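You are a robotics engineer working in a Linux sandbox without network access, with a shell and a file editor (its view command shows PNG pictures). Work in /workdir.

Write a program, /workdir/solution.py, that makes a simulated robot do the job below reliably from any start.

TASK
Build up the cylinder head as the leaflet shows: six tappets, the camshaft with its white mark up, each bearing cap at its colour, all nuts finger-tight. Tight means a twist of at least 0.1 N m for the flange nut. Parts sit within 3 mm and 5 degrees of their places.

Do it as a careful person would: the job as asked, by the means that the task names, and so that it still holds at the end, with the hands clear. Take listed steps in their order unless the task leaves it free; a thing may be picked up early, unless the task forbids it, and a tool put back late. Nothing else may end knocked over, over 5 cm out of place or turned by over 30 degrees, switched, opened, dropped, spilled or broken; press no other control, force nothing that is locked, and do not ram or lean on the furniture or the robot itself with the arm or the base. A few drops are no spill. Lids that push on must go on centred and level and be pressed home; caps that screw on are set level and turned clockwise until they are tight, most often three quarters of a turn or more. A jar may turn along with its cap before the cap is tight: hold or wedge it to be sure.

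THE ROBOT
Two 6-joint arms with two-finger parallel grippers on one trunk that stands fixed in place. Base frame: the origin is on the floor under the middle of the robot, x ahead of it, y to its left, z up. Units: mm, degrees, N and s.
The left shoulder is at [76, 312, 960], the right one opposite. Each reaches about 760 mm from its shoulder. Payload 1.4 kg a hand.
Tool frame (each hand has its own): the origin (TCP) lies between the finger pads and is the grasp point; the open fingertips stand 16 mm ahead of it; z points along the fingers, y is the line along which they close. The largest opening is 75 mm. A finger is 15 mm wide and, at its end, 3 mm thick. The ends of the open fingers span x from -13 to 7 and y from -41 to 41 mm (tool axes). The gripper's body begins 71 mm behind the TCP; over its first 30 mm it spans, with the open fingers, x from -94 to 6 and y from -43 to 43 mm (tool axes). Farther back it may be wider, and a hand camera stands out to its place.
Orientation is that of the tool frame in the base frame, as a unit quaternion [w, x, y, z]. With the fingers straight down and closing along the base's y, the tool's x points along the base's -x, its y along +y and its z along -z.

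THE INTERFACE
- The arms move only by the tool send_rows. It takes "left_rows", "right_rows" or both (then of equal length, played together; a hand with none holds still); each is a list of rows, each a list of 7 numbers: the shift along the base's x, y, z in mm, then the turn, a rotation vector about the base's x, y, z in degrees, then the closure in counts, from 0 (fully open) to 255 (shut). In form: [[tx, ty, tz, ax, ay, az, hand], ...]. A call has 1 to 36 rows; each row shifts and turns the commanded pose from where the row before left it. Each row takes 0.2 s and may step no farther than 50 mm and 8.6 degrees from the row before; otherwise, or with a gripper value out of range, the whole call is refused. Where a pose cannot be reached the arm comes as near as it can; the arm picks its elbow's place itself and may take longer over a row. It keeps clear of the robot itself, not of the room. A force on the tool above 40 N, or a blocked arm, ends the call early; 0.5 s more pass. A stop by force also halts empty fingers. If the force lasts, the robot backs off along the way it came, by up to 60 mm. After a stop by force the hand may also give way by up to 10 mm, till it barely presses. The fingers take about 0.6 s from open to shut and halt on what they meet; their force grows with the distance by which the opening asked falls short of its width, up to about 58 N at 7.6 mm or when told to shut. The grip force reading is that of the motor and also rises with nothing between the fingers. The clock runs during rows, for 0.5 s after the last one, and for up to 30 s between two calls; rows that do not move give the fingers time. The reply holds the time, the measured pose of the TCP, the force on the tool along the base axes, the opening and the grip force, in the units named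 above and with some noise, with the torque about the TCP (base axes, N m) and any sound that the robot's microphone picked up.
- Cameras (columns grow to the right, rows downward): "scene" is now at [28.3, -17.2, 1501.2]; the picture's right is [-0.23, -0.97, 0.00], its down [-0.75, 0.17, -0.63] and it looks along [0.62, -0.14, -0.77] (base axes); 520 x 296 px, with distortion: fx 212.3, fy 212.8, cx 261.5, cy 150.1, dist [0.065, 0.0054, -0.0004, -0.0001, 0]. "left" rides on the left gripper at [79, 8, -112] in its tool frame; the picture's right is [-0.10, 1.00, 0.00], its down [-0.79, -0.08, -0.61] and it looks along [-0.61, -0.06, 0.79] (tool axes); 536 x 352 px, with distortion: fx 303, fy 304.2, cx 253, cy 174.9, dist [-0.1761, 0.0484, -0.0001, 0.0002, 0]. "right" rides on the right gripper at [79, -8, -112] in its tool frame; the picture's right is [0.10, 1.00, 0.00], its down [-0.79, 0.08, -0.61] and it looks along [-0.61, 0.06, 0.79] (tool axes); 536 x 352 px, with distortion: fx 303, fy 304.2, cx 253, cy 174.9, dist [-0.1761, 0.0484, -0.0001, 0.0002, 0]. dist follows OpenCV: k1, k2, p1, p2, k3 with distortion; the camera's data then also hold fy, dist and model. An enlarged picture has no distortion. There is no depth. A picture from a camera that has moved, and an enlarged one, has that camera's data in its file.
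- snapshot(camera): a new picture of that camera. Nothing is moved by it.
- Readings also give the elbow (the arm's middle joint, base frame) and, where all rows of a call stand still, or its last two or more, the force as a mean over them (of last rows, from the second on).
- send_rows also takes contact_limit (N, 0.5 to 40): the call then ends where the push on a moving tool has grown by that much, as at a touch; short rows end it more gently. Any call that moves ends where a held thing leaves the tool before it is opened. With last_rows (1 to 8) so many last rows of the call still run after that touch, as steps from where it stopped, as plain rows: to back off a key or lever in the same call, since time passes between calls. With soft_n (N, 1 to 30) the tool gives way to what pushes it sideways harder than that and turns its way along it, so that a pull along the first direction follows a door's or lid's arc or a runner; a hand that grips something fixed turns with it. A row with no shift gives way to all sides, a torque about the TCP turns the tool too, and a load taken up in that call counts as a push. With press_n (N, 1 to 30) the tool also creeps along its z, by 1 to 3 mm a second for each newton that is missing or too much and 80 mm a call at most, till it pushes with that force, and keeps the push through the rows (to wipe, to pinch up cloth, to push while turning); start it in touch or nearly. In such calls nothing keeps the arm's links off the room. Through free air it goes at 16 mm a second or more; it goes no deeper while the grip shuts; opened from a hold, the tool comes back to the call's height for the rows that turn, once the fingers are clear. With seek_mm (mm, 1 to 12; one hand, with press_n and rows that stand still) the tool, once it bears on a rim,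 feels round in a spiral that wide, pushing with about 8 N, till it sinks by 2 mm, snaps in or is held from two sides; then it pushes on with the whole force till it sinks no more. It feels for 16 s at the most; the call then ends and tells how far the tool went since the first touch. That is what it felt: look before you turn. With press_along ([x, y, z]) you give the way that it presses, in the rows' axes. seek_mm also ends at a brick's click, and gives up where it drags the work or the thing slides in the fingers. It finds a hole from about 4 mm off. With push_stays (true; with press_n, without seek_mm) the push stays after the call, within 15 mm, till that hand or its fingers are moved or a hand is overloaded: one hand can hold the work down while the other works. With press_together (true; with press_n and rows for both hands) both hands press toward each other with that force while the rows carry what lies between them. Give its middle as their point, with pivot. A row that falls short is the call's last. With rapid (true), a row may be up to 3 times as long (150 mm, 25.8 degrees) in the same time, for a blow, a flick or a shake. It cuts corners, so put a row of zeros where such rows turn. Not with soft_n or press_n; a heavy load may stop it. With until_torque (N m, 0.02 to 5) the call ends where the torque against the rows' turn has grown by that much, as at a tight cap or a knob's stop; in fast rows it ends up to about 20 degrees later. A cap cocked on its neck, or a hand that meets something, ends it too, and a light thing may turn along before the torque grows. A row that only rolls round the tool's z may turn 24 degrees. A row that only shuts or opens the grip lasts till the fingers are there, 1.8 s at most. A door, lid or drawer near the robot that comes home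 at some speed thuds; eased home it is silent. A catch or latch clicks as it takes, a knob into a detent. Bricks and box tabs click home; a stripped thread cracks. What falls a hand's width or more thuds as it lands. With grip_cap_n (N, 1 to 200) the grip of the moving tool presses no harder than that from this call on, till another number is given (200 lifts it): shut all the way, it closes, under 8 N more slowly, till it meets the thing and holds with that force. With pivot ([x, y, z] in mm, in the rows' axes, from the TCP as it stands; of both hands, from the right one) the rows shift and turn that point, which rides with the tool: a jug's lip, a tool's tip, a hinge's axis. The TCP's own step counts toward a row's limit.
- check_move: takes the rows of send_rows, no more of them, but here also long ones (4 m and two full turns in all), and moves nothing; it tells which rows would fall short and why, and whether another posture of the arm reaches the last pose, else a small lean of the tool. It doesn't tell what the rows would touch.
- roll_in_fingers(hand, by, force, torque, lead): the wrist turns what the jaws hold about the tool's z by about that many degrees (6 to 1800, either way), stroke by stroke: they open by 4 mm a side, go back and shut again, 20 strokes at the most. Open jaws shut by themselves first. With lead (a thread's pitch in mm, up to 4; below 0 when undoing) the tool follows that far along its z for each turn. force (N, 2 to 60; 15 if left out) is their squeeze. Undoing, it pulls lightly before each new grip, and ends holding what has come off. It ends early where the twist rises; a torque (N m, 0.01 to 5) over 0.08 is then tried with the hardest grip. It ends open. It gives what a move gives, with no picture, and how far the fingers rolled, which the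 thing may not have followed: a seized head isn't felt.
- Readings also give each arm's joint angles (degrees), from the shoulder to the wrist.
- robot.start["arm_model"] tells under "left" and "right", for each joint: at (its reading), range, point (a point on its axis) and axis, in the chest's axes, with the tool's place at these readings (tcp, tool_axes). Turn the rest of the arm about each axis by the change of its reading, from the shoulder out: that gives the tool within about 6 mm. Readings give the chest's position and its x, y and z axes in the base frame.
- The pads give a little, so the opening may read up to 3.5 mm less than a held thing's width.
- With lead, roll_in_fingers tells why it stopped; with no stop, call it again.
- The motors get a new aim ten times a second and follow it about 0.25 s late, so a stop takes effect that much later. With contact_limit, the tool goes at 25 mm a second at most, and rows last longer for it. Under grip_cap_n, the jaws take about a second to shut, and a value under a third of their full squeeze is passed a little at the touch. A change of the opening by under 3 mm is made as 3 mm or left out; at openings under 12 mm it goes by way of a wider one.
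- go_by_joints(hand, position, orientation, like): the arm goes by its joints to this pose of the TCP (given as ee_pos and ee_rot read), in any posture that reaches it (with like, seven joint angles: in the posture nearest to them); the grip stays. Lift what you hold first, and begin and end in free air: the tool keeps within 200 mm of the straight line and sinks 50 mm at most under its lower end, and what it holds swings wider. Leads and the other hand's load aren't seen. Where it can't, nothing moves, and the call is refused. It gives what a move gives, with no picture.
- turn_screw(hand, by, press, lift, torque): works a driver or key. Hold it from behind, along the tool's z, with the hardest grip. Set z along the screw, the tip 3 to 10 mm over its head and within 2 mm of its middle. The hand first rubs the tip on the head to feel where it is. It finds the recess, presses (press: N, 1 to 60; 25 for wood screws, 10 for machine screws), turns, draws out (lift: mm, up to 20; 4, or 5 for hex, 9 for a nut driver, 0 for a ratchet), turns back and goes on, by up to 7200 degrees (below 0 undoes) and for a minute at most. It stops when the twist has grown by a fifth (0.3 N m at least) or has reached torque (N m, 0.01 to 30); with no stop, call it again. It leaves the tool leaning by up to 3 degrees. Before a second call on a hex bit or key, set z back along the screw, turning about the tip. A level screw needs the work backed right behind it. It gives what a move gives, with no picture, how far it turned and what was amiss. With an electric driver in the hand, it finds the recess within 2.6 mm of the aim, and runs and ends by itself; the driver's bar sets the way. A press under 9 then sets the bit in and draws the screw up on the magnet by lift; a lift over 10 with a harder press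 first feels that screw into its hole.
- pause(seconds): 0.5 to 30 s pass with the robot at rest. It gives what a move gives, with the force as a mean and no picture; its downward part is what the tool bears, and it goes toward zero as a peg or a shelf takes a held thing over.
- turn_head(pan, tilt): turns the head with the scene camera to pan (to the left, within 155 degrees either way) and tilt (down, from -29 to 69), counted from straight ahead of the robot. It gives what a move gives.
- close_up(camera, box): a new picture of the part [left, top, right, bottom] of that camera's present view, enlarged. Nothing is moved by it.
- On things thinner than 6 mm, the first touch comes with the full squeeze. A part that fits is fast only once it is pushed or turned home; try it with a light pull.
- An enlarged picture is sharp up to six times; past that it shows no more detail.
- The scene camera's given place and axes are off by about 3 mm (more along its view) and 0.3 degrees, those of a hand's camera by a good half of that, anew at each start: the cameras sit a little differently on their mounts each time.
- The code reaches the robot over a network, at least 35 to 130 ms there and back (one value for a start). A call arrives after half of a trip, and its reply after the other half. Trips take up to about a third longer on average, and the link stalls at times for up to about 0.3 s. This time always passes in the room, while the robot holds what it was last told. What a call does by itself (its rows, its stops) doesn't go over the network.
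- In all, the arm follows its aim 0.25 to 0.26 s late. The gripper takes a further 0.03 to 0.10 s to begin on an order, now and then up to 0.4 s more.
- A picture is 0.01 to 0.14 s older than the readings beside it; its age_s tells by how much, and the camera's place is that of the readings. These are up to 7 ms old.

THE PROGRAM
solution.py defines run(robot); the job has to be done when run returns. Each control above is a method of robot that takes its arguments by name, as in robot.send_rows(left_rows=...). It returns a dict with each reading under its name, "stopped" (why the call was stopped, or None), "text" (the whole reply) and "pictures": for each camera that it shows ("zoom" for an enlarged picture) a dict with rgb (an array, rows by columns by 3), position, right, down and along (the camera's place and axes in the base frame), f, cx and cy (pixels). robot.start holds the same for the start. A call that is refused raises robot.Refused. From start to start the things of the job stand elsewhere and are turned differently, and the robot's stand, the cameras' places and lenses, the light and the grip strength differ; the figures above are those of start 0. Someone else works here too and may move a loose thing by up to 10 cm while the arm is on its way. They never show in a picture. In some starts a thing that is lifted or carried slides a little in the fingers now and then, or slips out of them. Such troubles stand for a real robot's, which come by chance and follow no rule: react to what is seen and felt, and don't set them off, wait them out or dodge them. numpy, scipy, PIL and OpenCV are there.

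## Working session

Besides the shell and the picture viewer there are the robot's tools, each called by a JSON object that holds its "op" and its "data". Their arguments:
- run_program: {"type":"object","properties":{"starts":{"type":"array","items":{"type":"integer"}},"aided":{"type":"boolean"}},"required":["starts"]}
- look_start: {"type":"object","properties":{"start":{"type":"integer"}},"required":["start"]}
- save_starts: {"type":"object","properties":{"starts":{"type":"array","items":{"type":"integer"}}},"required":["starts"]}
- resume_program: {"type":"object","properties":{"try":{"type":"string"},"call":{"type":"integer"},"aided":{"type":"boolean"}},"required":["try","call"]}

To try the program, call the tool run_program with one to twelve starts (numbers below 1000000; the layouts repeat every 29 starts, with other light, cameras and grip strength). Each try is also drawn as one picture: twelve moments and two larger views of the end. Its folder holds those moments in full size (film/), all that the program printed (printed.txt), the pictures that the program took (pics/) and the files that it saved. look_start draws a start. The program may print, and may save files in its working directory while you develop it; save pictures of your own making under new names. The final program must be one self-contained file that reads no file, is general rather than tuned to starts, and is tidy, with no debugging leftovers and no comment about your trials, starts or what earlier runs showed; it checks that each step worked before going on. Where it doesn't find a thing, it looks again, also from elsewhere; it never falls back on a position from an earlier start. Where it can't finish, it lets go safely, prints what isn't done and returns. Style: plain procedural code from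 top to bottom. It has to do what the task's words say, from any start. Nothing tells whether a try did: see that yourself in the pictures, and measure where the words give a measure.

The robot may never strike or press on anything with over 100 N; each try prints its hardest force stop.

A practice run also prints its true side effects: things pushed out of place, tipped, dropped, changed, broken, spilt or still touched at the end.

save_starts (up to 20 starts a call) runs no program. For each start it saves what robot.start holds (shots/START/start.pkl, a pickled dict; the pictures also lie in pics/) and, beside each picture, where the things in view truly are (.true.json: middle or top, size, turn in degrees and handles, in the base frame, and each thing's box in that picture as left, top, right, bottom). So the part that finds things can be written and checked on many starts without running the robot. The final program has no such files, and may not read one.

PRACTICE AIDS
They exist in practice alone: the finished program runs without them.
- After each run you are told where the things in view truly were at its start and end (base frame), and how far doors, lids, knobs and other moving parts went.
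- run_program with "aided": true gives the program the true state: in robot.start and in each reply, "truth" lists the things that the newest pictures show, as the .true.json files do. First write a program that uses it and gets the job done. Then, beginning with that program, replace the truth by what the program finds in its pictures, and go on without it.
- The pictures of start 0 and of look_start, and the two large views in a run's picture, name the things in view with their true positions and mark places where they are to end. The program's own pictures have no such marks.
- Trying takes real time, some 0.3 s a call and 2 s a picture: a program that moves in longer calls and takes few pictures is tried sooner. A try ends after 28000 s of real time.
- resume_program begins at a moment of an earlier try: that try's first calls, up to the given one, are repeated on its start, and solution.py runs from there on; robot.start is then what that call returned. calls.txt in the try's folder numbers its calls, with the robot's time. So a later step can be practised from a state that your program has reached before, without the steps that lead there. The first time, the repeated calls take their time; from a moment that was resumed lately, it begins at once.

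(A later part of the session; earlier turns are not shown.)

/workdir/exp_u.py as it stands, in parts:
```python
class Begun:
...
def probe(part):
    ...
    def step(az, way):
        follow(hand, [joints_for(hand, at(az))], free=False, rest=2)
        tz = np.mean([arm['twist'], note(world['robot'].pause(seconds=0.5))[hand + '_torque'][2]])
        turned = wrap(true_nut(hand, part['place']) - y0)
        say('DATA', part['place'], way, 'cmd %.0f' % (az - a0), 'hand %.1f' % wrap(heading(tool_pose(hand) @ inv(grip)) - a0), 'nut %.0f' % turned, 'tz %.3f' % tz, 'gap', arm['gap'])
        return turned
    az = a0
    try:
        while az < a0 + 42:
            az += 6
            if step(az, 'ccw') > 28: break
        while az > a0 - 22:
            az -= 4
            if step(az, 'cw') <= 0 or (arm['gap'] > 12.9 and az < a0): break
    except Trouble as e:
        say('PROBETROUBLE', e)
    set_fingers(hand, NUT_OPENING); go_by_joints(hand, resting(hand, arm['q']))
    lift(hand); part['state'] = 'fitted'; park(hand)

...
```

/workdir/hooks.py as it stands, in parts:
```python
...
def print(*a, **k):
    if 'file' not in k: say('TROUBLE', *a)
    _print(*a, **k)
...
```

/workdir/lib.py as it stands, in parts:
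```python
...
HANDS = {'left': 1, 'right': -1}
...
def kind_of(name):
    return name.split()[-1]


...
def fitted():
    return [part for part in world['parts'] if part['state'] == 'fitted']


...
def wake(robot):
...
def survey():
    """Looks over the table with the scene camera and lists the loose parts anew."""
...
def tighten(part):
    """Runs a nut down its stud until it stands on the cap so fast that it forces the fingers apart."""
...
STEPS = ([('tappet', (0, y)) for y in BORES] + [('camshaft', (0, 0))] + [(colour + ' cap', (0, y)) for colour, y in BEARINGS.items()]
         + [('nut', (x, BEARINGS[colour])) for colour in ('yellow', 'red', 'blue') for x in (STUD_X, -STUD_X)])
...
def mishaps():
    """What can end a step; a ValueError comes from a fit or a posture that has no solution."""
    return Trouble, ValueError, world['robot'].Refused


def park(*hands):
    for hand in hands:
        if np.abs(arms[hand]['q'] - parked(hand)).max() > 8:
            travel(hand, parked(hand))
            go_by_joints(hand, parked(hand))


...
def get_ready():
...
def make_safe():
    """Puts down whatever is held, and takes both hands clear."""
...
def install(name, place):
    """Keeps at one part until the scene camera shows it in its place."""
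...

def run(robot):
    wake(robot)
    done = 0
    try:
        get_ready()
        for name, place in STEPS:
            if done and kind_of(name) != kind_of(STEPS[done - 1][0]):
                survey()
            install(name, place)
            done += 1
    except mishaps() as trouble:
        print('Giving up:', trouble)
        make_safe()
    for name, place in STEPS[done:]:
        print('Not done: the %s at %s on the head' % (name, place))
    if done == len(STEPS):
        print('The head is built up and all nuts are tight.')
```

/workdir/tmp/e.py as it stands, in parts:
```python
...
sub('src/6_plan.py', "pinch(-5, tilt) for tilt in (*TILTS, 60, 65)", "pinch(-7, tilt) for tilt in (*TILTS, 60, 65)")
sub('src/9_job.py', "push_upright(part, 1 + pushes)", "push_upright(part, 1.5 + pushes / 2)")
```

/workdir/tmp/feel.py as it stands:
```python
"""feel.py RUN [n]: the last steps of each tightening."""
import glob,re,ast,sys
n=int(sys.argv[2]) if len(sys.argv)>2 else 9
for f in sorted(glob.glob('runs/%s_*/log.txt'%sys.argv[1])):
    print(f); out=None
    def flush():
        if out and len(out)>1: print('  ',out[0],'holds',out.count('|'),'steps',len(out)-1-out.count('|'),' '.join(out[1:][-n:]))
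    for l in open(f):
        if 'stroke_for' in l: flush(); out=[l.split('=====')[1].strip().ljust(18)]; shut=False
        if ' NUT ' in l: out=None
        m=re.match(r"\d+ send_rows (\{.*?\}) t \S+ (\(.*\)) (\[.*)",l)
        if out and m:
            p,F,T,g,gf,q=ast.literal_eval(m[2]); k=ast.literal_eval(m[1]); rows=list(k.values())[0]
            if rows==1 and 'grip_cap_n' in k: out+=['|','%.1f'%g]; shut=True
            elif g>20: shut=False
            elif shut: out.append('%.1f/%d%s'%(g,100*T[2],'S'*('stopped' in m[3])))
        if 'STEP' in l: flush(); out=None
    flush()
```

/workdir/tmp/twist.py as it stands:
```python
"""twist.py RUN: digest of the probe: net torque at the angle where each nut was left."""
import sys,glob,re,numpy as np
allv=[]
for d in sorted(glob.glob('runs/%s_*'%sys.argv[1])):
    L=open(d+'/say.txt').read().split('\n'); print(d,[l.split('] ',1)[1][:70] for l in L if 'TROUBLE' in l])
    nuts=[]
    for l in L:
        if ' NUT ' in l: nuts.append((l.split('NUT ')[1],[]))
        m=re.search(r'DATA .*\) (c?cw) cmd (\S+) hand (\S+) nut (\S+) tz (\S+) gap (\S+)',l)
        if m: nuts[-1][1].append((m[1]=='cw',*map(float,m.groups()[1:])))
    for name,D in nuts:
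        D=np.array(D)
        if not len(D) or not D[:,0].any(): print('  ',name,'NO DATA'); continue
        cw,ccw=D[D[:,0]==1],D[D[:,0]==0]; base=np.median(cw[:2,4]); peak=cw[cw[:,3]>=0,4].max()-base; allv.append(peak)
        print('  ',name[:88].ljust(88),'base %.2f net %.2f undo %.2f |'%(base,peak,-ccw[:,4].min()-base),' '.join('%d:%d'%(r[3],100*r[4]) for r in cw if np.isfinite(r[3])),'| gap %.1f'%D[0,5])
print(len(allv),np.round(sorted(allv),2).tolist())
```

{"op": "run_program", "data": {"starts": [6008,6009,6018,6020,6003,6006,6025,6028], "aided": true}}

```text
start 6008: the program ran to its end; ended at 3347 s after 1910 calls; force stops 0; side effects: none; picture: runs/074_start6008/film.png
truly, at the start (base frame, mm): bucket tappet middle [531.0, 200.0, 752.0], turned 66.0 degrees; bucket tappet middle [451.0, 322.0, 752.0], turned -66.0 degrees; bucket tappet middle [505.0, 354.0, 752.0], turned 127.0 degrees; bucket tappet middle [648.0, 241.0, 752.0], turned 37.0 degrees; bucket tappet middle [519.0, 286.0, 752.0], turned 81.0 degrees; camshaft middle [411.0, -155.0, 775.0], turned -83.0 degrees; red-marked bearing cap middle [550.0, -265.0, 749.0], turned -11.0 degrees; yellow-marked bearing cap middle [709.0, -331.0, 749.0], turned -119.0 degrees; blue-marked bearing cap middle [630.0, -241.0, 749.0], turned -38.0 degrees; flange nut middle [426.0, 223.0, 745.0], turned 95.0 degrees; flange nut middle [352.0, 210.0, 745.0], turned -154.0 degrees; flange nut middle [392.0, 290.0, 745.0], turned -14.0 degrees; flange nut middle [442.0, 127.0, 745.0], turned -24.0 degrees; flange nut middle [580.0, 282.0, 745.0], turned -47.0 degrees; flange nut middle [420.0, 371.0, 745.0], turned 2.0 degrees; camshaft cradle middle [413.0, -169.0,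 757.0], turned -83.0 degrees
truly, at the end (base frame, mm): bucket tappet middle [575.0, -20.0, 828.0], turned 152.0 degrees; bucket tappet middle [575.0, 60.0, 828.0], turned 33.0 degrees; bucket tappet middle [575.0, -60.0, 828.0], turned -5.0 degrees; bucket tappet middle [575.0, -100.0, 828.0], turned -147.0 degrees; camshaft middle [575.0, 13.0, 855.0], turned -90.0 degrees; red-marked bearing cap middle [575.0, 80.0, 864.0], turned -90.0 degrees; yellow-marked bearing cap middle [575.0, 0.0, 864.0], turned -90.0 degrees; blue-marked bearing cap middle [575.0, -80.0, 864.0], turned -90.0 degrees; flange nut middle [599.0, 80.0, 879.0], turned 27.0 degrees; flange nut middle [599.0, -80.0, 879.0], turned 170.0 degrees; flange nut middle [551.0, -80.0, 879.0], turned -161.0 degrees; flange nut middle [599.0, 0.0, 879.0], turned -40.0 degrees; flange nut middle [551.0, 0.0, 879.0], turned -69.0 degrees; flange nut middle [551.0, 80.0, 879.0], turned -99.0 degrees
At the nut: the nut has slipped out
The head is built up and all nuts are tight.

start 6009: the program ran to its end; ended at 3500 s after 1920 calls; force stops 0; side effects: none; picture: runs/074_start6009/film.png
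truly, at the start (base frame, mm): bucket tappet middle [451.0, 193.0, 752.0], turned 149.0 degrees; bucket tappet middle [562.0, 229.0, 752.0], turned -88.0 degrees; bucket tappet middle [552.0, 310.0, 752.0], turned 32.0 degrees; bucket tappet middle [678.0, 215.0, 752.0], turned -63.0 degrees; bucket tappet middle [508.0, 209.0, 752.0], turned -64.0 degrees; bucket tappet middle [588.0, 380.0, 752.0], turned -109.0 degrees; camshaft middle [359.0, -151.0, 775.0], turned -95.0 degrees; red-marked bearing cap middle [515.0, -256.0, 749.0], turned 107.0 degrees; yellow-marked bearing cap middle [746.0, -396.0, 749.0], turned 127.0 degrees; blue-marked bearing cap middle [619.0, -226.0, 749.0], turned 126.0 degrees; flange nut middle [350.0, 167.0, 745.0], turned -79.0 degrees; flange nut middle [382.0, 205.0, 745.0], turned -88.0 degrees; flange nut middle [342.0, 218.0, 745.0], turned -37.0 degrees; flange nut middle [406.0, 65.0, 745.0], turned -103.0 degrees; flange nut middle [457.0, 242.0, 745.0], turned -28.0 degrees; flange nut middle [526.0, 354.0, 745.0], turned -153.0 degrees
truly, at the end (base frame, mm): bucket tappet middle [575.0, -20.0, 828.0], turned 167.0 degrees; bucket tappet middle [575.0, -60.0, 828.0], turned -96.0 degrees; bucket tappet middle [575.0, 60.0, 828.0], turned 23.0 degrees; bucket tappet middle [575.0, -100.0, 828.0], turned -99.0 degrees; bucket tappet middle [575.0, 100.0, 828.0], turned -169.0 degrees; camshaft middle [575.0, 13.0, 855.0], turned -90.0 degrees; red-marked bearing cap middle [574.0, 80.0, 864.0], turned -90.0 degrees; yellow-marked bearing cap middle [575.0, 0.0, 864.0], turned 90.0 degrees; blue-marked bearing cap middle [575.0, -80.0, 864.0], turned 90.0 degrees; flange nut middle [551.0, 80.0, 879.0], turned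 -148.0 degrees; flange nut middle [551.0, -80.0, 879.0], turned -140.0 degrees; flange nut middle [599.0, -80.0, 879.0], turned -71.0 degrees; flange nut middle [551.0, 0.0, 879.0], turned -62.0 degrees; flange nut middle [599.0, 80.0, 879.0], turned 1.0 degrees; flange nut middle [599.0, 0.0, 879.0], turned -154.0 degrees
At the red cap: the red cap has slipped out
The head is built up and all nuts are tight.

start 6018: the program ran to its end; ended at 3392 s after 1937 calls; force stops 0; side effects: none; picture: runs/074_start6018/film.png
truly, at the start (base frame, mm): bucket tappet middle [391.0, 153.0, 752.0], turned 29.0 degrees; bucket tappet middle [540.0, 218.0, 752.0], turned 93.0 degrees; bucket tappet middle [358.0, 374.0, 752.0], turned -136.0 degrees; bucket tappet middle [594.0, 204.0, 752.0], turned 43.0 degrees; bucket tappet middle [688.0, 273.0, 752.0], turned -14.0 degrees; bucket tappet middle [506.0, 296.0, 752.0], turned 178.0 degrees; camshaft middle [393.0, -293.0, 775.0], turned -99.0 degrees; yellow-marked bearing cap middle [608.0, -359.0, 749.0], turned -103.0 degrees; blue-marked bearing cap middle [505.0, -302.0, 749.0], turned -128.0 degrees; flange nut middle [386.0, 257.0, 745.0], turned -154.0 degrees; flange nut middle [359.0, 316.0, 745.0], turned 91.0 degrees; flange nut middle [457.0, 385.0, 745.0], turned -73.0 degrees; flange nut middle [393.0, 66.0, 745.0], turned 143.0 degrees; flange nut middle [452.0, 184.0, 745.0], turned -173.0 degrees; flange nut middle [546.0, 337.0, 745.0], turned 92.0 degrees; camshaft cradle middle [391.0, -306.0, 757.0], turned -99.0 degrees
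truly, at the end (base frame, mm): bucket tappet middle [575.0, 10.0, 828.0], turned -8.0 degrees; bucket tappet middle [575.0, 50.0, 828.0], turned 54.0 degrees; bucket tappet middle [575.0, -110.0, 828.0], turned 76.0 degrees; bucket tappet middle [575.0, -30.0, 828.0], turned -6.0 degrees; bucket tappet middle [575.0, -150.0, 828.0], turned 59.0 degrees; bucket tappet middle [575.0, -70.0, 828.0], turned -172.0 degrees; camshaft middle [575.0, -37.0, 855.0], turned -90.0 degrees; red-marked bearing cap middle [575.0, 30.0, 864.0], turned -91.0 degrees; yellow-marked bearing cap middle [575.0, -50.0, 864.0], turned -90.0 degrees; blue-marked bearing cap middle [575.0, -130.0, 864.0], turned -90.0 degrees; flange nut middle [599.0, -130.0, 879.0], turned 160.0 degrees; flange nut middle [551.0, -130.0, 879.0], turned 38.0 degrees; flange nut middle [551.0, 30.0, 879.0], turned -74.0 degrees; flange nut middle [599.0, -50.0, 879.0], turned 105.0 degrees; flange nut middle [551.0, -50.0, 879.0], turned 164.0 degrees; flange nut middle [599.0, 30.0, 879.0], turned 88.0 degrees
At the tappet: the tappet is not where it was
The head is built up and all nuts are tight.

start 6020: the program ran to its end; ended at 3115 s after 1728 calls; force stops 0; side effects: none; picture: runs/074_start6020/film.png
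truly, at the start (base frame, mm): bucket tappet middle [528.0, 119.0, 752.0], turned 170.0 degrees; bucket tappet middle [562.0, 213.0, 752.0], turned -108.0 degrees; bucket tappet middle [501.0, 177.0, 752.0], turned -116.0 degrees; bucket tappet middle [657.0, 109.0, 752.0], turned 34.0 degrees; bucket tappet middle [637.0, 183.0, 752.0], turned 39.0 degrees; bucket tappet middle [680.0, 241.0, 752.0], turned -47.0 degrees; camshaft middle [335.0, -310.0, 775.0], turned -87.0 degrees; red-marked bearing cap middle [448.0, -415.0, 749.0], turned 66.0 degrees; yellow-marked bearing cap middle [367.0, -497.0, 749.0], turned 71.0 degrees; blue-marked bearing cap middle [529.0, -301.0, 749.0], turned 139.0 degrees; flange nut middle [411.0, 21.0, 745.0], turned -41.0 degrees; flange nut middle [324.0, 109.0, 745.0], turned -14.0 degrees; flange nut middle [318.0, 267.0, 745.0], turned 43.0 degrees; flange nut middle [422.0, 112.0, 745.0], turned -80.0 degrees; flange nut middle [370.0, 140.0, 745.0], turned -52.0 degrees; flange nut middle [280.0, 122.0, 745.0], turned 85.0 degrees
truly, at the end (base frame, mm): bucket tappet middle [525.0, -40.0, 828.0], turned -147.0 degrees; bucket tappet middle [525.0, 0.0, 828.0], turned 143.0 degrees; bucket tappet middle [525.0, -80.0, 828.0], turned -135.0 degrees; bucket tappet middle [525.0, -200.0, 828.0], turned 135.0 degrees; bucket tappet middle [525.0, -120.0, 828.0], turned 128.0 degrees; bucket tappet middle [525.0, -160.0, 828.0], turned -125.0 degrees; camshaft middle [525.0, -87.0, 855.0], turned -90.0 degrees; red-marked bearing cap middle [525.0, -20.0, 864.0], turned 89.0 degrees; yellow-marked bearing cap middle [525.0, -100.0, 864.0], turned 90.0 degrees; blue-marked bearing cap middle [525.0, -180.0, 864.0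], turned 89.0 degrees; flange nut middle [549.0, -100.0, 879.0], turned -35.0 degrees; flange nut middle [549.0, -20.0, 879.0], turned -64.0 degrees; flange nut middle [501.0, -180.0, 879.0], turned -35.0 degrees; flange nut middle [549.0, -180.0, 879.0], turned -156.0 degrees; flange nut middle [501.0, -20.0, 879.0], turned -75.0 degrees; flange nut middle [501.0, -100.0, 879.0], turned 38.0 degrees
The head is built up and all nuts are tight.

start 6003: the program ran to its end; ended at 4044 s after 2172 calls; force stops 0; side effects: none; picture: runs/074_start6003/film.png
truly, at the start (base frame, mm): bucket tappet middle [530.0, 177.0, 752.0], turned 26.0 degrees; bucket tappet middle [591.0, 195.0, 752.0], turned -96.0 degrees; bucket tappet middle [507.0, 381.0, 752.0], turned -110.0 degrees; bucket tappet middle [704.0, 173.0, 752.0], turned 15.0 degrees; bucket tappet middle [646.0, 196.0, 752.0], turned 131.0 degrees; bucket tappet middle [603.0, 290.0, 752.0], turned -96.0 degrees; camshaft middle [429.0, -342.0, 775.0], turned -94.0 degrees; red-marked bearing cap middle [542.0, -425.0, 749.0], turned 129.0 degrees; blue-marked bearing cap middle [561.0, -317.0, 749.0], turned 53.0 degrees; flange nut middle [492.0, 103.0, 745.0], turned -146.0 degrees; flange nut middle [402.0, 340.0, 745.0], turned 18.0 degrees; flange nut middle [461.0, 249.0, 745.0], turned 62.0 degrees; flange nut middle [398.0, 93.0, 745.0], turned 1.0 degrees; flange nut middle [435.0, 205.0, 745.0], turned 135.0 degrees; flange nut middle [486.0, 298.0, 745.0], turned 30.0 degrees; camshaft cradle middle [428.0, -356.0, 757.0], turned -94.0 degrees
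truly, at the end (base frame, mm): bucket tappet middle [625.0, -30.0, 828.0], turned 14.0 degrees; bucket tappet middle [625.0, 10.0, 828.0], turned -154.0 degrees; bucket tappet middle [625.0, -70.0, 828.0], turned -121.0 degrees; bucket tappet middle [625.0, -150.0, 828.0], turned 25.0 degrees; bucket tappet middle [625.0, -110.0, 828.0], turned 102.0 degrees; bucket tappet middle [625.0, 50.0, 828.0], turned -148.0 degrees; camshaft middle [625.0, -37.0, 855.0], turned -90.0 degrees; red-marked bearing cap middle [625.0, 30.0, 864.0], turned 89.0 degrees; yellow-marked bearing cap middle [625.0, -50.0, 864.0], turned -89.0 degrees; blue-marked bearing cap middle [625.0, -130.0, 864.0], turned 89.0 degrees; flange nut middle [601.0, -50.0, 879.0], turned 161.0 degrees; flange nut middle [601.0, -130.0, 879.0], turned -55.0 degrees; flange nut middle [649.0, -130.0, 879.0], turned -12.0 degrees; flange nut middle [649.0, -50.0, 879.0], turned -75.0 degrees; flange nut middle [601.0, 30.0, 879.0], turned 49.0 degrees; flange nut middle [649.0, 30.0, 879.0], turned -49.0 degrees
At the yellow cap: the fingers do not get round the yellow cap
The head is built up and all nuts are tight.

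start 6006: the program ran to its end; ended at 3383 s after 1898 calls; force stops 0; side effects: none; picture: runs/074_start6006/film.png
truly, at the start (base frame, mm): bucket tappet middle [519.0, 222.0, 752.0], turned -104.0 degrees; bucket tappet middle [607.0, 339.0, 752.0], turned 162.0 degrees; bucket tappet middle [399.0, 281.0, 752.0], turned -70.0 degrees; bucket tappet middle [656.0, 236.0, 752.0], turned 109.0 degrees; bucket tappet middle [780.0, 241.0, 752.0], turned -112.0 degrees; bucket tappet middle [431.0, 417.0, 752.0], turned 167.0 degrees; camshaft middle [408.0, -194.0, 775.0], turned -91.0 degrees; red-marked bearing cap middle [630.0, -237.0, 749.0], turned -131.0 degrees; yellow-marked bearing cap middle [540.0, -452.0, 749.0], turned 23.0 degrees; blue-marked bearing cap middle [544.0, -240.0, 749.0], turned -73.0 degrees; flange nut middle [478.0, 290.0, 745.0], turned -118.0 degrees; flange nut middle [357.0, 277.0, 745.0], turned -105.0 degrees; flange nut middle [311.0, 242.0, 745.0], turned -42.0 degrees; flange nut middle [413.0, 202.0, 745.0], turned 96.0 degrees; flange nut middle [550.0, 266.0, 745.0], turned 61.0 degrees; flange nut middle [290.0, 327.0, 745.0], turned -155.0 degrees
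truly, at the end (base frame, mm): bucket tappet middle [525.0, 20.0, 828.0], turned 147.0 degrees; bucket tappet middle [525.0, 100.0, 828.0], turned 49.0 degrees; bucket tappet middle [525.0, -20.0, 828.0], turned -90.0 degrees; bucket tappet middle [525.0, -60.0, 828.0], turned 69.0 degrees; bucket tappet middle [525.0, -100.0, 828.0], turned -36.0 degrees; bucket tappet middle [525.0, 60.0, 828.0], turned 28.0 degrees; camshaft middle [525.0, 13.0, 855.0], turned -90.0 degrees; red-marked bearing cap middle [525.0, 80.0, 864.0], turned -90.0 degrees; yellow-marked bearing cap middle [526.0, 0.0, 864.0], turned 90.0 degrees; blue-marked bearing cap middle [525.0, -80.0, 864.0], turned -90.0 degrees; flange nut middle [501.0, 0.0, 879.0], turned 163.0 degrees; flange nut middle [501.0, 80.0, 879.0], turned 165.0 degrees; flange nut middle [549.0, -80.0, 879.0], turned -76.0 degrees; flange nut middle [549.0, 80.0, 879.0], turned 132.0 degrees; flange nut middle [549.0, 0.0, 879.0], turned -18.0 degrees; flange nut middle [501.0, -80.0, 879.0], turned -148.0 degrees
At the tappet: the tappet is not where it was
At the nut: the nut sits askew in the fingers
The head is built up and all nuts are tight.

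start 6025: the program ran to its end; ended at 3355 s after 1922 calls; force stops 0; side effects: none; picture: runs/074_start6025/film.png
truly, at the start (base frame, mm): bucket tappet middle [451.0, 192.0, 752.0], turned 42.0 degrees; bucket tappet middle [436.0, 249.0, 752.0], turned -58.0 degrees; bucket tappet middle [466.0, 326.0, 752.0], turned -142.0 degrees; bucket tappet middle [545.0, 206.0, 752.0], turned 158.0 degrees; bucket tappet middle [549.0, 270.0, 752.0], turned -77.0 degrees; bucket tappet middle [593.0, 354.0, 752.0], turned -56.0 degrees; camshaft middle [360.0, -175.0, 775.0], turned -99.0 degrees; red-marked bearing cap middle [610.0, -351.0, 749.0], turned -35.0 degrees; yellow-marked bearing cap middle [503.0, -317.0, 749.0], turned -4.0 degrees; blue-marked bearing cap middle [726.0, -231.0, 749.0], turned 20.0 degrees; flange nut middle [324.0, 144.0, 745.0], turned -29.0 degrees; flange nut middle [320.0, 255.0, 745.0], turned 154.0 degrees; flange nut middle [339.0, 327.0, 745.0], turned -6.0 degrees; flange nut middle [298.0, 37.0, 745.0], turned -62.0 degrees; flange nut middle [338.0, 215.0, 745.0], turned -7.0 degrees; camshaft cradle middle [358.0, -189.0, 757.0], turned -99.0 degrees
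truly, at the end (base frame, mm): bucket tappet middle [525.0, -20.0, 828.0], turned 69.0 degrees; bucket tappet middle [525.0, -60.0, 828.0], turned -160.0 degrees; bucket tappet middle [525.0, 60.0, 828.0], turned 106.0 degrees; bucket tappet middle [525.0, -100.0, 828.0], turned -102.0 degrees; bucket tappet middle [525.0, 20.0, 828.0], turned -138.0 degrees; bucket tappet middle [525.0, 100.0, 828.0], turned -135.0 degrees; camshaft middle [525.0, 14.0, 855.0], turned -90.0 degrees; red-marked bearing cap middle [525.0, 80.0, 864.0], turned -90.0 degrees; yellow-marked bearing cap middle [525.0, 0.0, 864.0], turned 89.0 degrees; blue-marked bearing cap middle [525.0, -80.0, 864.0], turned 90.0 degrees; flange nut middle [549.0, 80.0, 879.0], turned 44.0 degrees; flange nut middle [501.0, -80.0, 879.0], turned -174.0 degrees; flange nut middle [501.0, 80.0, 879.0], turned -96.0 degrees; flange nut middle [501.0, 0.0, 879.0], turned 19.0 degrees; flange nut middle [549.0, 0.0, 879.0], turned 23.0 degrees; flange nut middle [549.0, -80.0, 879.0], turned -43.0 degrees
At the tappet: the tappet has slipped out
The head is built up and all nuts are tight.

start 6028: the program ran to its end; ended at 3267 s after 1857 calls; force stops 0; side effects: none; picture: runs/074_start6028/film.png
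truly, at the start (base frame, mm): bucket tappet middle [353.0, 49.0, 752.0], turned 57.0 degrees; bucket tappet middle [509.0, 265.0, 752.0], turned -142.0 degrees; bucket tappet middle [590.0, 378.0, 752.0], turned 43.0 degrees; bucket tappet middle [507.0, 211.0, 752.0], turned -5.0 degrees; bucket tappet middle [544.0, 154.0, 752.0], turned 114.0 degrees; bucket tappet middle [696.0, 300.0, 752.0], turned 32.0 degrees; camshaft middle [347.0, -179.0, 775.0], turned -69.0 degrees; red-marked bearing cap middle [485.0, -277.0, 749.0], turned 172.0 degrees; yellow-marked bearing cap middle [493.0, -362.0, 749.0], turned 143.0 degrees; blue-marked bearing cap middle [587.0, -254.0, 749.0], turned -33.0 degrees; flange nut middle [275.0, 89.0, 745.0], turned 104.0 degrees; flange nut middle [304.0, 196.0, 745.0], turned 108.0 degrees; flange nut middle [344.0, 383.0, 745.0], turned 87.0 degrees; flange nut middle [430.0, 204.0, 745.0], turned -73.0 degrees; flange nut middle [310.0, 134.0, 745.0], turned 96.0 degrees; flange nut middle [361.0, 322.0, 745.0], turned -16.0 degrees
truly, at the end (base frame, mm): bucket tappet middle [475.0, 10.0, 828.0], turned -154.0 degrees; bucket tappet middle [475.0, -110.0, 828.0], turned 86.0 degrees; bucket tappet middle [475.0, 50.0, 828.0], turned -58.0 degrees; bucket tappet middle [475.0, -70.0, 828.0], turned 75.0 degrees; bucket tappet middle [475.0, -30.0, 828.0], turned 60.0 degrees; bucket tappet middle [475.0, -150.0, 828.0], turned 80.0 degrees; camshaft middle [475.0, -36.0, 855.0], turned -90.0 degrees; red-marked bearing cap middle [475.0, 30.0, 864.0], turned 89.0 degrees; yellow-marked bearing cap middle [475.0, -50.0, 864.0], turned 89.0 degrees; blue-marked bearing cap middle [475.0, -130.0, 864.0], turned -91.0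 degrees; flange nut middle [451.0, -50.0, 879.0], turned 46.0 degrees; flange nut middle [499.0, -130.0, 879.0], turned 44.0 degrees; flange nut middle [451.0, -130.0, 879.0], turned -9.0 degrees; flange nut middle [499.0, 30.0, 879.0], turned -62.0 degrees; flange nut middle [499.0, -50.0, 879.0], turned 55.0 degrees; flange nut middle [451.0, 30.0, 879.0], turned -16.0 degrees
At the tappet: the tappet is not where it was
At the nut: the right arm did not get there: out of reach
The head is built up and all nuts are tight.
```

```bash
cd /workdir && md5sum solution.py lib.py && ls -d runs/07* && C=230 N=90 ./py tmp/twist.py 074
```

```text
18aeae9192e0cfbc0b265aa4b813f6d7  solution.py
3b0918130cec88677e62e317644f9475  lib.py
runs/070_start5001
runs/070_start5002
runs/070_start5003
runs/070_start5004
runs/070_start5005
runs/070_start5006
runs/070_start5007
runs/070_start5008
runs/070_start5009
runs/070_start5010
runs/070_start5011
runs/070_start5012
runs/071_start5012
runs/072_start5012
runs/073_start5012
runs/074_start6003
runs/074_start6006
runs/074_start6008
runs/074_start6009
runs/074_start6018
runs/074_start6020
runs/074_start6025
runs/074_start6028
runs/074_start6003 ['TROUBLE At the yellow cap: the fingers do not get round the yellow cap', 'TROUBLE The head is built up and all nuts are tight.']
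   (24, 0) right tilt 55 range 50.0 -10.0 a0 15 true yaw -75.0 left at -75.0                base 0.08 net 0.12 undo 0.05 | 26:9 22:8 18:8 14:7 10:9 8:9 4:14 0:20 | gap 12.2
   (-24, 0) right tilt 50 range 50.0 -10.0 a0 11 true yaw 161.0 left at 157.0               base 0.08 net 0.22 undo 0.16 | 31:8 27:9 24:7 20:7 16:7 12:10 8:16 6:22 3:23 0:30 | gap 12.2
   (24, 80) left tilt 55 range 10.0 -50.0 a0 -19 true yaw -49.0 left at -49.0               base 0.10 net 0.02 undo 0.01 | 31:10 27:10 23:9 19:10 15:8 11:9 7:12 0:5 | gap 11.9
   (-24, 80) left tilt 50 range 20.0 -40.0 a0 -41 true yaw 49.0 left at 49.0                base 0.08 net 0.31 undo 0.23 | 25:9 21:6 17:10 14:11 11:17 8:19 5:27 3:31 0:39 | gap 12.2
   (24, -80) right tilt 55 range 45.0 -15.0 a0 18 true yaw -12.0 left at -12.0              base 0.10 net 0.12 undo -0.00 | 26:10 22:9 18:13 14:6 10:7 7:11 4:16 0:21 | gap 12.2
   (-24, -80) right tilt 45 range 40.0 -20.0 a0 -25 true yaw -55.0 left at -55.0            base 0.09 net 0.28 undo 0.24 | 25:8 21:8 18:8 14:16 11:18 8:21 5:30 2:33 1:36 1:34 0:28 | gap 12.2
runs/074_start6006 ['TROUBLE At the tappet: the tappet is not where it was', 'TROUBLE At the nut: the nut sits askew in the fingers', 'TROUBLE The head is built up and all nuts are tight.']
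   (24, 0) right tilt 45 range 55.0 -5.0 a0 12 true yaw -18.0 left at -19.0                 base 0.04 net 0.34 undo 0.26 | 26:4 22:5 18:5 14:12 11:19 8:26 5:29 2:36 0:38 | gap 12.2
   (-24, 0) right tilt 50 range 95.0 -25.0 a0 15 true yaw 165.0 left at 158.0               base 0.08 net 0.21 undo 0.09 | 26:9 22:6 18:6 14:6 10:11 7:13 4:21 1:28 -2:28 | gap 12.1
   (24, 80) left tilt 55 range 30.0 -90.0 a0 -18 true yaw 133.0 left at 133.0               base 0.08 net 0.12 undo 0.06 | 25:6 21:8 17:4 13:6 9:11 3:1 2:20 -1:22 | gap 12.1
   (-24, 80) left tilt 30 range 30.0 -30.0 a0 15 true yaw 165.0 left at 165.0               base 0.06 net 0.38 undo 0.32 | 25:5 21:5 18:9 14:15 11:19 8:26 5:31 3:38 0:43 | gap 12.3
   (24, -80) right tilt 50 range 85.0 -35.0 a0 14 true yaw -76.0 left at -76.0              base 0.06 net 0.16 undo 0.09 | 26:5 22:6 18:4 14:7 10:8 6:11 3:17 0:22 | gap 12.1
   (-24, -80) right tilt 38 range 85.0 -35.0 a0 1 true yaw -149.0 left at -149.0            base 0.29 net 0.10 undo 0.11 | 2:30 2:28 1:20 1:13 1:8 2:7 2:0 2:-2 2:-4 2:13 2:33 1:39 1:38 1:37 | gap 12.3
runs/074_start6008 ['TROUBLE At the nut: the nut has slipped out', 'TROUBLE The head is built up and all nuts are tight.']
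   (24, 0) right tilt 55 range 55.0 -5.0 a0 -10 true yaw -40.0 left at -40.0                base 0.10 net 0.09 undo -0.01 | 26:10 22:10 18:10 14:8 10:11 7:9 3:13 0:19 | gap 12.1
   (-24, 0) right tilt 50 range 50.0 -10.0 a0 21 true yaw -69.0 left at -69.0               base 0.06 net 0.27 undo 0.21 | 25:5 21:6 18:11 14:6 11:16 8:16 5:26 3:31 0:32 | gap 12.4
   (24, 80) left tilt 55 range 30.0 -30.0 a0 -2 true yaw 28.0 left at 28.0                  base 0.08 net 0.03 undo 0.04 | 26:8 22:8 18:8 14:7 10:8 6:9 3:11 -1:19 | gap 12.1
   (-24, 80) left tilt 50 range 30.0 -90.0 a0 -68 true yaw -99.0 left at -99.0              base 0.08 net 0.27 undo 0.23 | 26:8 23:8 19:7 15:12 12:12 9:19 6:25 3:29 1:35 1:31 0:27 | gap 12.4
   (24, -80) right tilt 50 range 45.0 -15.0 a0 21 true yaw 171.0 left at 171.0              base 0.08 net 0.07 undo -0.01 | 26:10 22:6 18:7 14:6 10:8 6:9 2:15 -1:20 | gap 12.1
   (-24, -80) right tilt 55 range 85.0 -35.0 a0 -11 true yaw -161.0 left at -167.0          base 0.07 net 0.15 undo 0.09 | 25:7 21:7 18:10 14:8 10:11 7:15 4:19 0:22 | gap 12.2
runs/074_start6009 ['TROUBLE At the red cap: the red cap has slipped out', 'TROUBLE The head is built up and all nuts are tight.']
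   (24, 0) left tilt 55 range 5.0 -55.0 a0 -64 true yaw -154.0 left at -154.0               base 0.08 net 0.12 undo 0.05 | 26:7 22:8 18:11 14:8 10:9 6:10 3:15 0:19 | gap 12.1
   (-24, 0) left tilt 50 range 10.0 -50.0 a0 -32 true yaw -62.0 left at -62.0               base 0.08 net 0.28 undo 0.24 | 26:6 22:9 18:7 15:12 11:18 8:19 6:26 3:33 1:36 1:35 0:34 | gap 12.5
   (24, 80) left tilt 55 range 30.0 -30.0 a0 -29 true yaw 1.0 left at 1.0                   base 0.08 net 0.26 undo 0.20 | 26:8 22:8 18:9 14:10 11:14 8:17 5:22 2:28 0:34 | gap 12.5
   (-24, 80) left tilt 45 range 30.0 -90.0 a0 -57 true yaw -147.0 left at -147.0            base 0.06 net 0.31 undo 0.19 | 30:4 27:8 23:7 19:10 15:13 12:14 9:18 6:27 3:30 1:37 -1:38 | gap 12.5
   (24, -80) right tilt 55 range 45.0 -15.0 a0 19 true yaw -70.0 left at -70.0              base 0.09 net 0.05 undo 0.01 | 25:8 21:10 18:8 14:5 10:8 6:8 2:14 -1:19 | gap 12.1
   (-24, -80) right tilt 55 range 85.0 -35.0 a0 10 true yaw -140.0 left at -140.0           base 0.08 net 0.29 undo 0.22 | 26:11 22:5 18:9 14:12 11:14 8:24 5:28 2:34 0:37 | gap 12.5
runs/074_start6018 ['TROUBLE At the tappet: the tappet is not where it was', 'TROUBLE The head is built up and all nuts are tight.']
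   (24, 0) right tilt 50 range 50.0 -10.0 a0 16 true yaw 105.0 left at 105.0                base 0.05 net 0.11 undo 0.04 | 26:4 22:6 18:6 14:5 10:5 7:7 3:13 0:16 | gap 11.9
   (-24, 0) right tilt 55 range 85.0 -35.0 a0 14 true yaw 164.0 left at 164.0               base 0.08 net 0.39 undo 0.27 | 25:6 22:8 18:7 15:11 12:21 9:26 6:31 3:35 0:46 | gap 12.2
   (24, 80) left tilt 50 range 20.0 -40.0 a0 -2 true yaw 88.0 left at 88.0                  base 0.05 net 0.20 undo 0.09 | 26:5 22:5 18:7 14:10 10:7 6:11 3:16 0:25 | gap 12.2
   (-24, 80) left tilt 55 range 30.0 -90.0 a0 -44 true yaw -74.0 left at -74.0              base 0.08 net 0.37 undo 0.26 | 25:8 22:7 18:11 15:15 11:21 8:27 5:30 3:37 0:44 | gap 12.2
   (24, -80) right tilt 45 range 40.0 -20.0 a0 13 true yaw 162.0 left at 162.0              base 0.04 net 0.16 undo 0.06 | 26:4 22:4 18:7 14:3 10:7 7:11 3:17 1:20 -2:25 | gap 12.2
   (-24, -80) right tilt 50 range 80.0 -40.0 a0 8 true yaw 38.0 left at 38.0                base 0.07 net 0.34 undo 0.27 | 30:7 27:7 23:4 19:8 16:11 13:17 10:20 7:28 4:29 1:38 0:41 | gap 12.2
runs/074_start6020 ['TROUBLE The head is built up and all nuts are tight.']
   (24, 0) right tilt 50 range 80.0 -40.0 a0 -4 true yaw -34.0 left at -34.0                base 0.07 net 0.09 undo 0.04 | 25:5 21:8 17:8 14:6 10:7 6:12 2:16 -1:21 | gap 11.9
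   (-24, 0) right tilt 38 range 85.0 -35.0 a0 8 true yaw 39.0 left at 39.0                  base 0.06 net 0.33 undo 0.31 | 31:8 27:3 23:6 19:10 16:9 12:16 9:24 6:30 3:35 1:38 -1:43 | gap 12.2
   (24, 80) right tilt 55 range 30.0 -30.0 a0 -34 true yaw -64.0 left at -65.0 NO DATA
   (-24, 80) right tilt 30 range 90.0 -30.0 a0 14 true yaw -75.0 left at -75.0              base 0.06 net 0.41 undo 0.32 | 30:7 26:4 22:7 19:10 16:12 13:18 10:24 7:30 4:37 1:40 0:46 | gap 12.2
   (24, -80) right tilt 45 range 70.0 -50.0 a0 -6 true yaw -156.0 left at -156.0            base 0.06 net 0.21 undo 0.04 | 25:7 21:4 17:7 13:8 9:6 6:11 3:18 0:26 | gap 12.2
   (-24, -80) right tilt 30 range 75.0 -45.0 a0 -4 true yaw -34.0 left at -34.0             base 0.08 net 0.33 undo 0.27 | 31:8 27:7 23:8 19:10 16:10 12:19 10:25 7:30 4:39 2:40 -1:46 | gap 12.2
runs/074_start6025 ['TROUBLE At the tappet: the tappet has slipped out', 'TROUBLE The head is built up and all nuts are tight.']
   (24, 0) left tilt 50 range 10.0 -50.0 a0 -8 true yaw 23.0 left at 23.0                   base 0.08 net 0.07 undo 0.03 | 31:7 27:9 23:9 19:7 15:9 11:7 7:8 4:12 0:15 | gap 12.0
   (-24, 0) left tilt 45 range 25.0 -95.0 a0 -70 true yaw 19.0 left at 19.0                 base 0.08 net 0.29 undo 0.24 | 26:9 22:7 18:8 15:11 12:13 9:22 6:24 3:34 1:35 0:37 | gap 12.3
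   (24, 80) left tilt 55 range 30.0 -90.0 a0 -45 true yaw 45.0 left at 45.0                 base 0.07 net 0.09 undo 0.03 | 26:5 22:8 18:8 14:10 10:7 6:10 2:15 -1:19 | gap 12.0
   (-24, 80) left tilt 30 range 30.0 -30.0 a0 -6 true yaw -96.0 left at -96.0               base 0.08 net 0.31 undo 0.21 | 25:9 21:7 18:9 14:11 11:18 8:22 5:27 3:34 0:39 | gap 12.3
   (24, -80) right tilt 50 range 45.0 -15.0 a0 -13 true yaw -42.0 left at -42.0             base 0.08 net 0.03 undo 0.01 | 25:9 21:6 17:7 14:9 10:8 6:9 2:11 -1:17 | gap 12.0
   (-24, -80) right tilt 55 range 85.0 -35.0 a0 37 true yaw -173.0 left at -173.0           base 0.09 net 0.29 undo 0.21 | 31:10 27:7 24:8 19:7 16:12 12:17 9:20 6:28 3:31 1:38 -1:36 | gap 12.3
runs/074_start6028 ['TROUBLE At the tappet: the tappet is not where it was', 'TROUBLE At the nut: the right arm did not get there: out of reach', 'TROUBLE The head is built up and all nuts are tight.']
   (24, 0) right tilt 45 range 90.0 -30.0 a0 25 true yaw 55.0 left at 55.0                  base 0.07 net 0.16 undo 0.10 | 26:7 22:6 18:6 14:7 10:7 6:12 3:17 0:22 | gap 12.1
   (-24, 0) right tilt 30 range 95.0 -25.0 a0 15 true yaw 46.0 left at 46.0                 base 0.07 net 0.37 undo 0.32 | 30:7 26:7 23:5 19:11 16:14 12:18 9:23 7:32 4:36 2:43 0:44 | gap 12.2
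   (24, 80) right tilt 45 range 100.0 -20.0 a0 29 true yaw -62.0 left at -62.0              base 0.05 net 0.17 undo 0.06 | 26:3 22:6 18:7 14:9 10:5 6:11 3:12 0:22 | gap 12.1
   (-24, 80) right tilt 45 range 105.0 45.0 a0 74 true yaw -16.0 left at -16.0              base 0.07 net 0.36 undo 0.34 | 26:6 22:8 16:0 15:15 12:22 8:28 6:35 3:39 1:43 0:39 | gap 12.2
   (24, -80) right tilt 30 range 80.0 -40.0 a0 14 true yaw 44.0 left at 44.0                base 0.08 net 0.15 undo 0.08 | 25:8 21:6 17:6 13:6 9:8 6:13 3:17 0:22 | gap 12.1
   (-24, -80) right tilt 10 range 60.0 -60.0 a0 -38 true yaw -9.0 left at -9.0              base 0.08 net 0.36 undo 0.27 | 26:7 22:8 19:12 15:17 12:22 9:27 6:33 4:36 1:43 0:44 | gap 12.2
47 [0.02, 0.03, 0.03, 0.05, 0.06, 0.07, 0.09, 0.09, 0.09, 0.1, 0.11, 0.12, 0.12, 0.12, 0.12, 0.15, 0.15, 0.16, 0.16, 0.16, 0.17, 0.2, 0.2, 0.21, 0.22, 0.26, 0.27, 0.27, 0.28, 0.28, 0.29, 0.29, 0.29, 0.31, 0.31, 0.31, 0.32, 0.33, 0
```

```bash
cd /workdir && C=200 N=90 ./py tmp/feel.py 074 7
```

```text
runs/074_start6003/log.txt
   right 55 50 -10    holds 5 steps 53 12.2/7 12.2/8 12.2/15 12.2/26 12.2/35 12.6/36 12.9/39
   right 50 50 -10    holds 4 steps 43 12.2/7 12.6/6 12.2/17 12.2/22 12.2/34 12.2/38 12.9/35
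   left 55 10 -50     holds 6 steps 63 12.2/8 12.2/8 12.2/12 12.2/22 12.2/36 12.6/44 12.9/34
   left 50 20 -40     holds 5 steps 47 12.2/16 12.2/21 12.2/31 | 12.2 12.2/36 12.9/40
   right 55 45 -15    holds 5 steps 52 12.2/10 12.2/5 12.2/18 12.2/32 12.2/40 12.6/38 13.3/32
   right 45 40 -20    holds 6 steps 60 14.3/15 | 12.6 12.6/31 12.6/42 12.9/30 13.6/33
runs/074_start6006/log.txt
   right 45 55 -5     holds 5 steps 54 12.0/8 12.1/11 12.0/16 12.1/26 12.2/37 12.3/47 12.7/45
   right 50 95 -25    holds 3 steps 49 12.0 12.0/12 12.1/14 12.1/25 12.2/34 12.3/37 12.7/43
   left 55 30 -90     holds 3 steps 62 12.0/9 12.0/7 12.0/3 12.0/21 12.1/28 12.3/41 12.5/42
   left 30 30 -30     holds 7 steps 71 12.0/14 | 12.0 12.1/24 12.1/32 12.3/37 12.5/49
   right 50 85 -35    holds 3 steps 47 12.0/18 | 12.1 12.1/28 12.2/32 12.5/46 13.0/41
   right 38 85 -35    holds 3 steps 59 11.9/9 11.9/20 11.9/26 12.0/35 12.1/46 12.3/53 12.8/52
runs/074_start6008/log.txt
   right 55 55 -5     holds 5 steps 48 12.1/10 12.1/18 | 12.2 12.4/26 12.5/34 13.0/35
   right 50 50 -10    holds 4 steps 41 12.1/0 12.1/7 12.1/13 12.1/23 12.4/34 12.5/36 13.0/35
   left 55 30 -30     holds 4 steps 41 12.1/8 12.1/6 12.1/11 12.1/16 12.2/27 12.4/38 13.0/37
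   left 50 30 -90     holds 4 steps 72 12.1/10 12.1/5 12.1/13 12.1/20 12.2/26 12.4/35 12.7/37
   right 50 45 -15    holds 5 steps 51 12.1 12.1/6 12.1/5 12.1/23 12.2/26 12.4/41 13.0/33
   right 55 85 -35    holds 4 steps 73 12.1/5 12.1/11 12.1/15 12.1/16 12.4/25 12.5/34 13.0/37
runs/074_start6009/log.txt
   left 55 5 -55      holds 1 steps 5 | 12.9 12.5/-4 12.5/31 12.9/41 13.3/28
   left 50 10 -50     holds 4 steps 43 12.1/7 12.1/11 12.1/16 12.1/26 12.5/37 12.5/39 13.3/32
   left 55 30 -30     holds 6 steps 58 12.1/17 12.1/28 12.5/35 | 12.5 12.5/35 13.3/32
   left 45 30 -90     holds 4 steps 70 12.1 12.1/8 12.1/9 12.1/16 12.1/26 12.5/36 12.9/41
   right 55 45 -15    holds 5 steps 51 12.1 12.1/12 12.1/15 12.1/19 12.1/32 12.5/38 12.9/39
   right 55 85 -35    holds 3 steps 47 12.1/11 | 12.1 12.1/20 12.1/30 12.5/36 12.9/38
runs/074_start6018/log.txt
   right 50 50 -10    holds 4 steps 41 11.9/6 11.9/5 11.9/4 11.9/16 12.2/28 12.2/39 12.5/44
   right 55 85 -35    holds 4 steps 68 12.2/19 | 12.2 12.2/33 12.2/38 12.5/38 13.2/42
   left 50 20 -40     holds 5 steps 50 | 11.9 11.9/5 12.2/17 12.2/28 12.2/36 12.5/44
   left 55 30 -90     holds 4 steps 68 12.2/17 | 12.2 12.2/22 12.2/35 12.5/42 12.9/43
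   right 45 40 -20    holds 5 steps 51 11.9 11.9/6 12.2/6 11.9/19 12.2/35 12.2/38 12.5/47
   right 50 80 -40    holds 3 steps 47 12.2/22 | 12.2 12.2/28 12.2/32 12.5/41 12.9/46
runs/074_start6020/log.txt
   right 50 80 -40    holds 2 steps 28 12.2 12.2/7 12.2/17 12.2/23 12.2/37 12.5/44 12.9/41
   right 38 85 -35    holds 4 steps 68 11.9/13 | 11.9 12.2/21 12.2/32 12.2/37 12.5/49
   right 55 30 -30    holds 2 steps 15 12.2/20 12.2/34 | 12.2 12.2/42 12.5/44 13.2/41
   right 30 95 -25    holds 4 steps 69 | 11.9 11.9/14 12.2/25 12.2/36 12.2/46 12.5/46
   right 45 70 -50    holds 3 steps 48 | 12.2 12.2/16 12.2/26 12.2/35 12.5/45 13.2/41
   right 30 75 -45    holds 3 steps 48 | 11.9 12.2/15 12.2/25 12.2/33 12.2/42 12.5/46
runs/074_start6025/log.txt
   left 50 10 -50     holds 5 steps 49 12.0/8 | 12.0 12.0/9 12.0/25 12.3/33 12.6/39
   left 45 25 -95     holds 3 steps 51 12.0/9 12.0/11 12.0/15 12.0/22 12.3/32 12.3/42 12.9/40
   left 55 30 -90     holds 3 steps 47 12.0/8 | 12.0 12.0/14 12.3/32 12.3/39 12.6/43
   left 30 30 -30     holds 5 steps 53 12.0/4 12.0/6 12.0/13 12.0/21 12.3/32 12.3/43 12.9/42
   right 50 45 -15    holds 5 steps 47 12.0/18 12.0/22 12.3/35 | 12.3 12.6/37 13.2/37
   right 55 85 -35    holds 3 steps 62 12.0/6 12.0/7 12.0/11 12.0/17 12.3/24 12.3/35 12.6/36
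runs/074_start6028/log.txt
   right 45 90 -30    holds 4 steps 67 12.1/20 12.1/31 | 12.2 12.2/39 12.4/44 13.0/41
   right 30 95 -25    holds 4 steps 69 | 12.1 12.1/20 12.1/28 12.2/37 12.2/46 12.8/46
   right 45 100 -20   holds 4 steps 68 12.1/13 | 12.1 12.1/28 12.2/37 12.4/43 13.0/38
   right 45 105 45    holds 6 steps 63 12.1/10 12.1/16 12.1/20 12.1/32 12.2/38 12.4/45 12.8/43
   right 30 80 -40    holds 4 steps 67 12.1/19 12.1/28 | 12.2 12.2/36 12.4/47 13.0/44
   right 10 85 -35    holds 2 steps 42 13.9/9 13.9/5 13.9/6 13.9/5 13.9/7 13.9/5 13.9/5
   right 10 60 -60    holds 2 steps 31 12.1/10 12.1/12 12.1/27 12.1/35 12.2/44 12.4/49 13.1/41
```

```bash
cd /workdir && python3 - <<'E'
p='src/9_job.py'; s=open(p).read()
i=s.index('def run(robot):')
s=s[:i]+'''def retighten(part):
    """Tightens a fitted nut anew, as one nut of a cap may slacken while the other is drawn down. Tells whether that worked."""
    for _ in range(4):
        try:
            park(*HANDS)
            tighten(part)
            park(*HANDS)
            return True
        except mishaps() as trouble:
            print('At the nut:', trouble)
            make_safe()
    return False


def run(robot):
    wake(robot)
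    done, slack = 0, []
    try:
        get_ready()
        for name, place in STEPS:
            if done and kind_of(name) != kind_of(STEPS[done - 1][0]):
                survey()
            install(name, place)
            done += 1
        slack = [part['place'] for part in fitted() if part['kind'] == 'nut' and not retighten(part)]
    except mishaps() as trouble:
        print('Giving up:', trouble)
        make_safe()
    for name, place in STEPS[done:]:
        print('Not done: the %s at %s on the head' % (name, place))
    for place in slack:
        print('Not done: the last tightening of the nut at %s on the head' % (place,))
    if done == len(STEPS) and not slack:
        print('The head is built up and all nuts are tight.')
'''
open(p,'w').write(s)
for f in ('exp_u.py','exp_w.py'):
    s=open(f).read()
    s=s.replace("az += 6\n            if step(az, 'ccw') > 28: break","az += 9\n            if step(az, 'ccw') > 24: break")
    open(f,'w').write(s)
E
grep -n 'def fitted' -A2 src/*.py; grep -n 'def mishaps' -A3 src/*.py; ./mk.sh exp_w.py && python3 -m pyflakes lib.py 2>/dev/null
```

```text
src/4_models.py:183:def fitted():
src/4_models.py-184-    return [part for part in world['parts'] if part['state'] == 'fitted']
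src/4_models.py-185-
--
src/4_models.py:187:def fitted_boxes(without=None):
src/4_models.py-188-    """Boxes round the parts that already sit on the head."""
src/4_models.py-189-    return [(*(part['pose'][:3, 3] + (x - a - r, y - b - r, bottom)), *(part['pose'][:3, 3] + (x + a + r, y + b + r, top)))
src/9_job.py:10:def mishaps():
src/9_job.py-11-    """What can end a step; a ValueError comes from a fit or a posture that has no solution."""
src/9_job.py-12-    return Trouble, ValueError, world['robot'].Refused
src/9_job.py-13-
```

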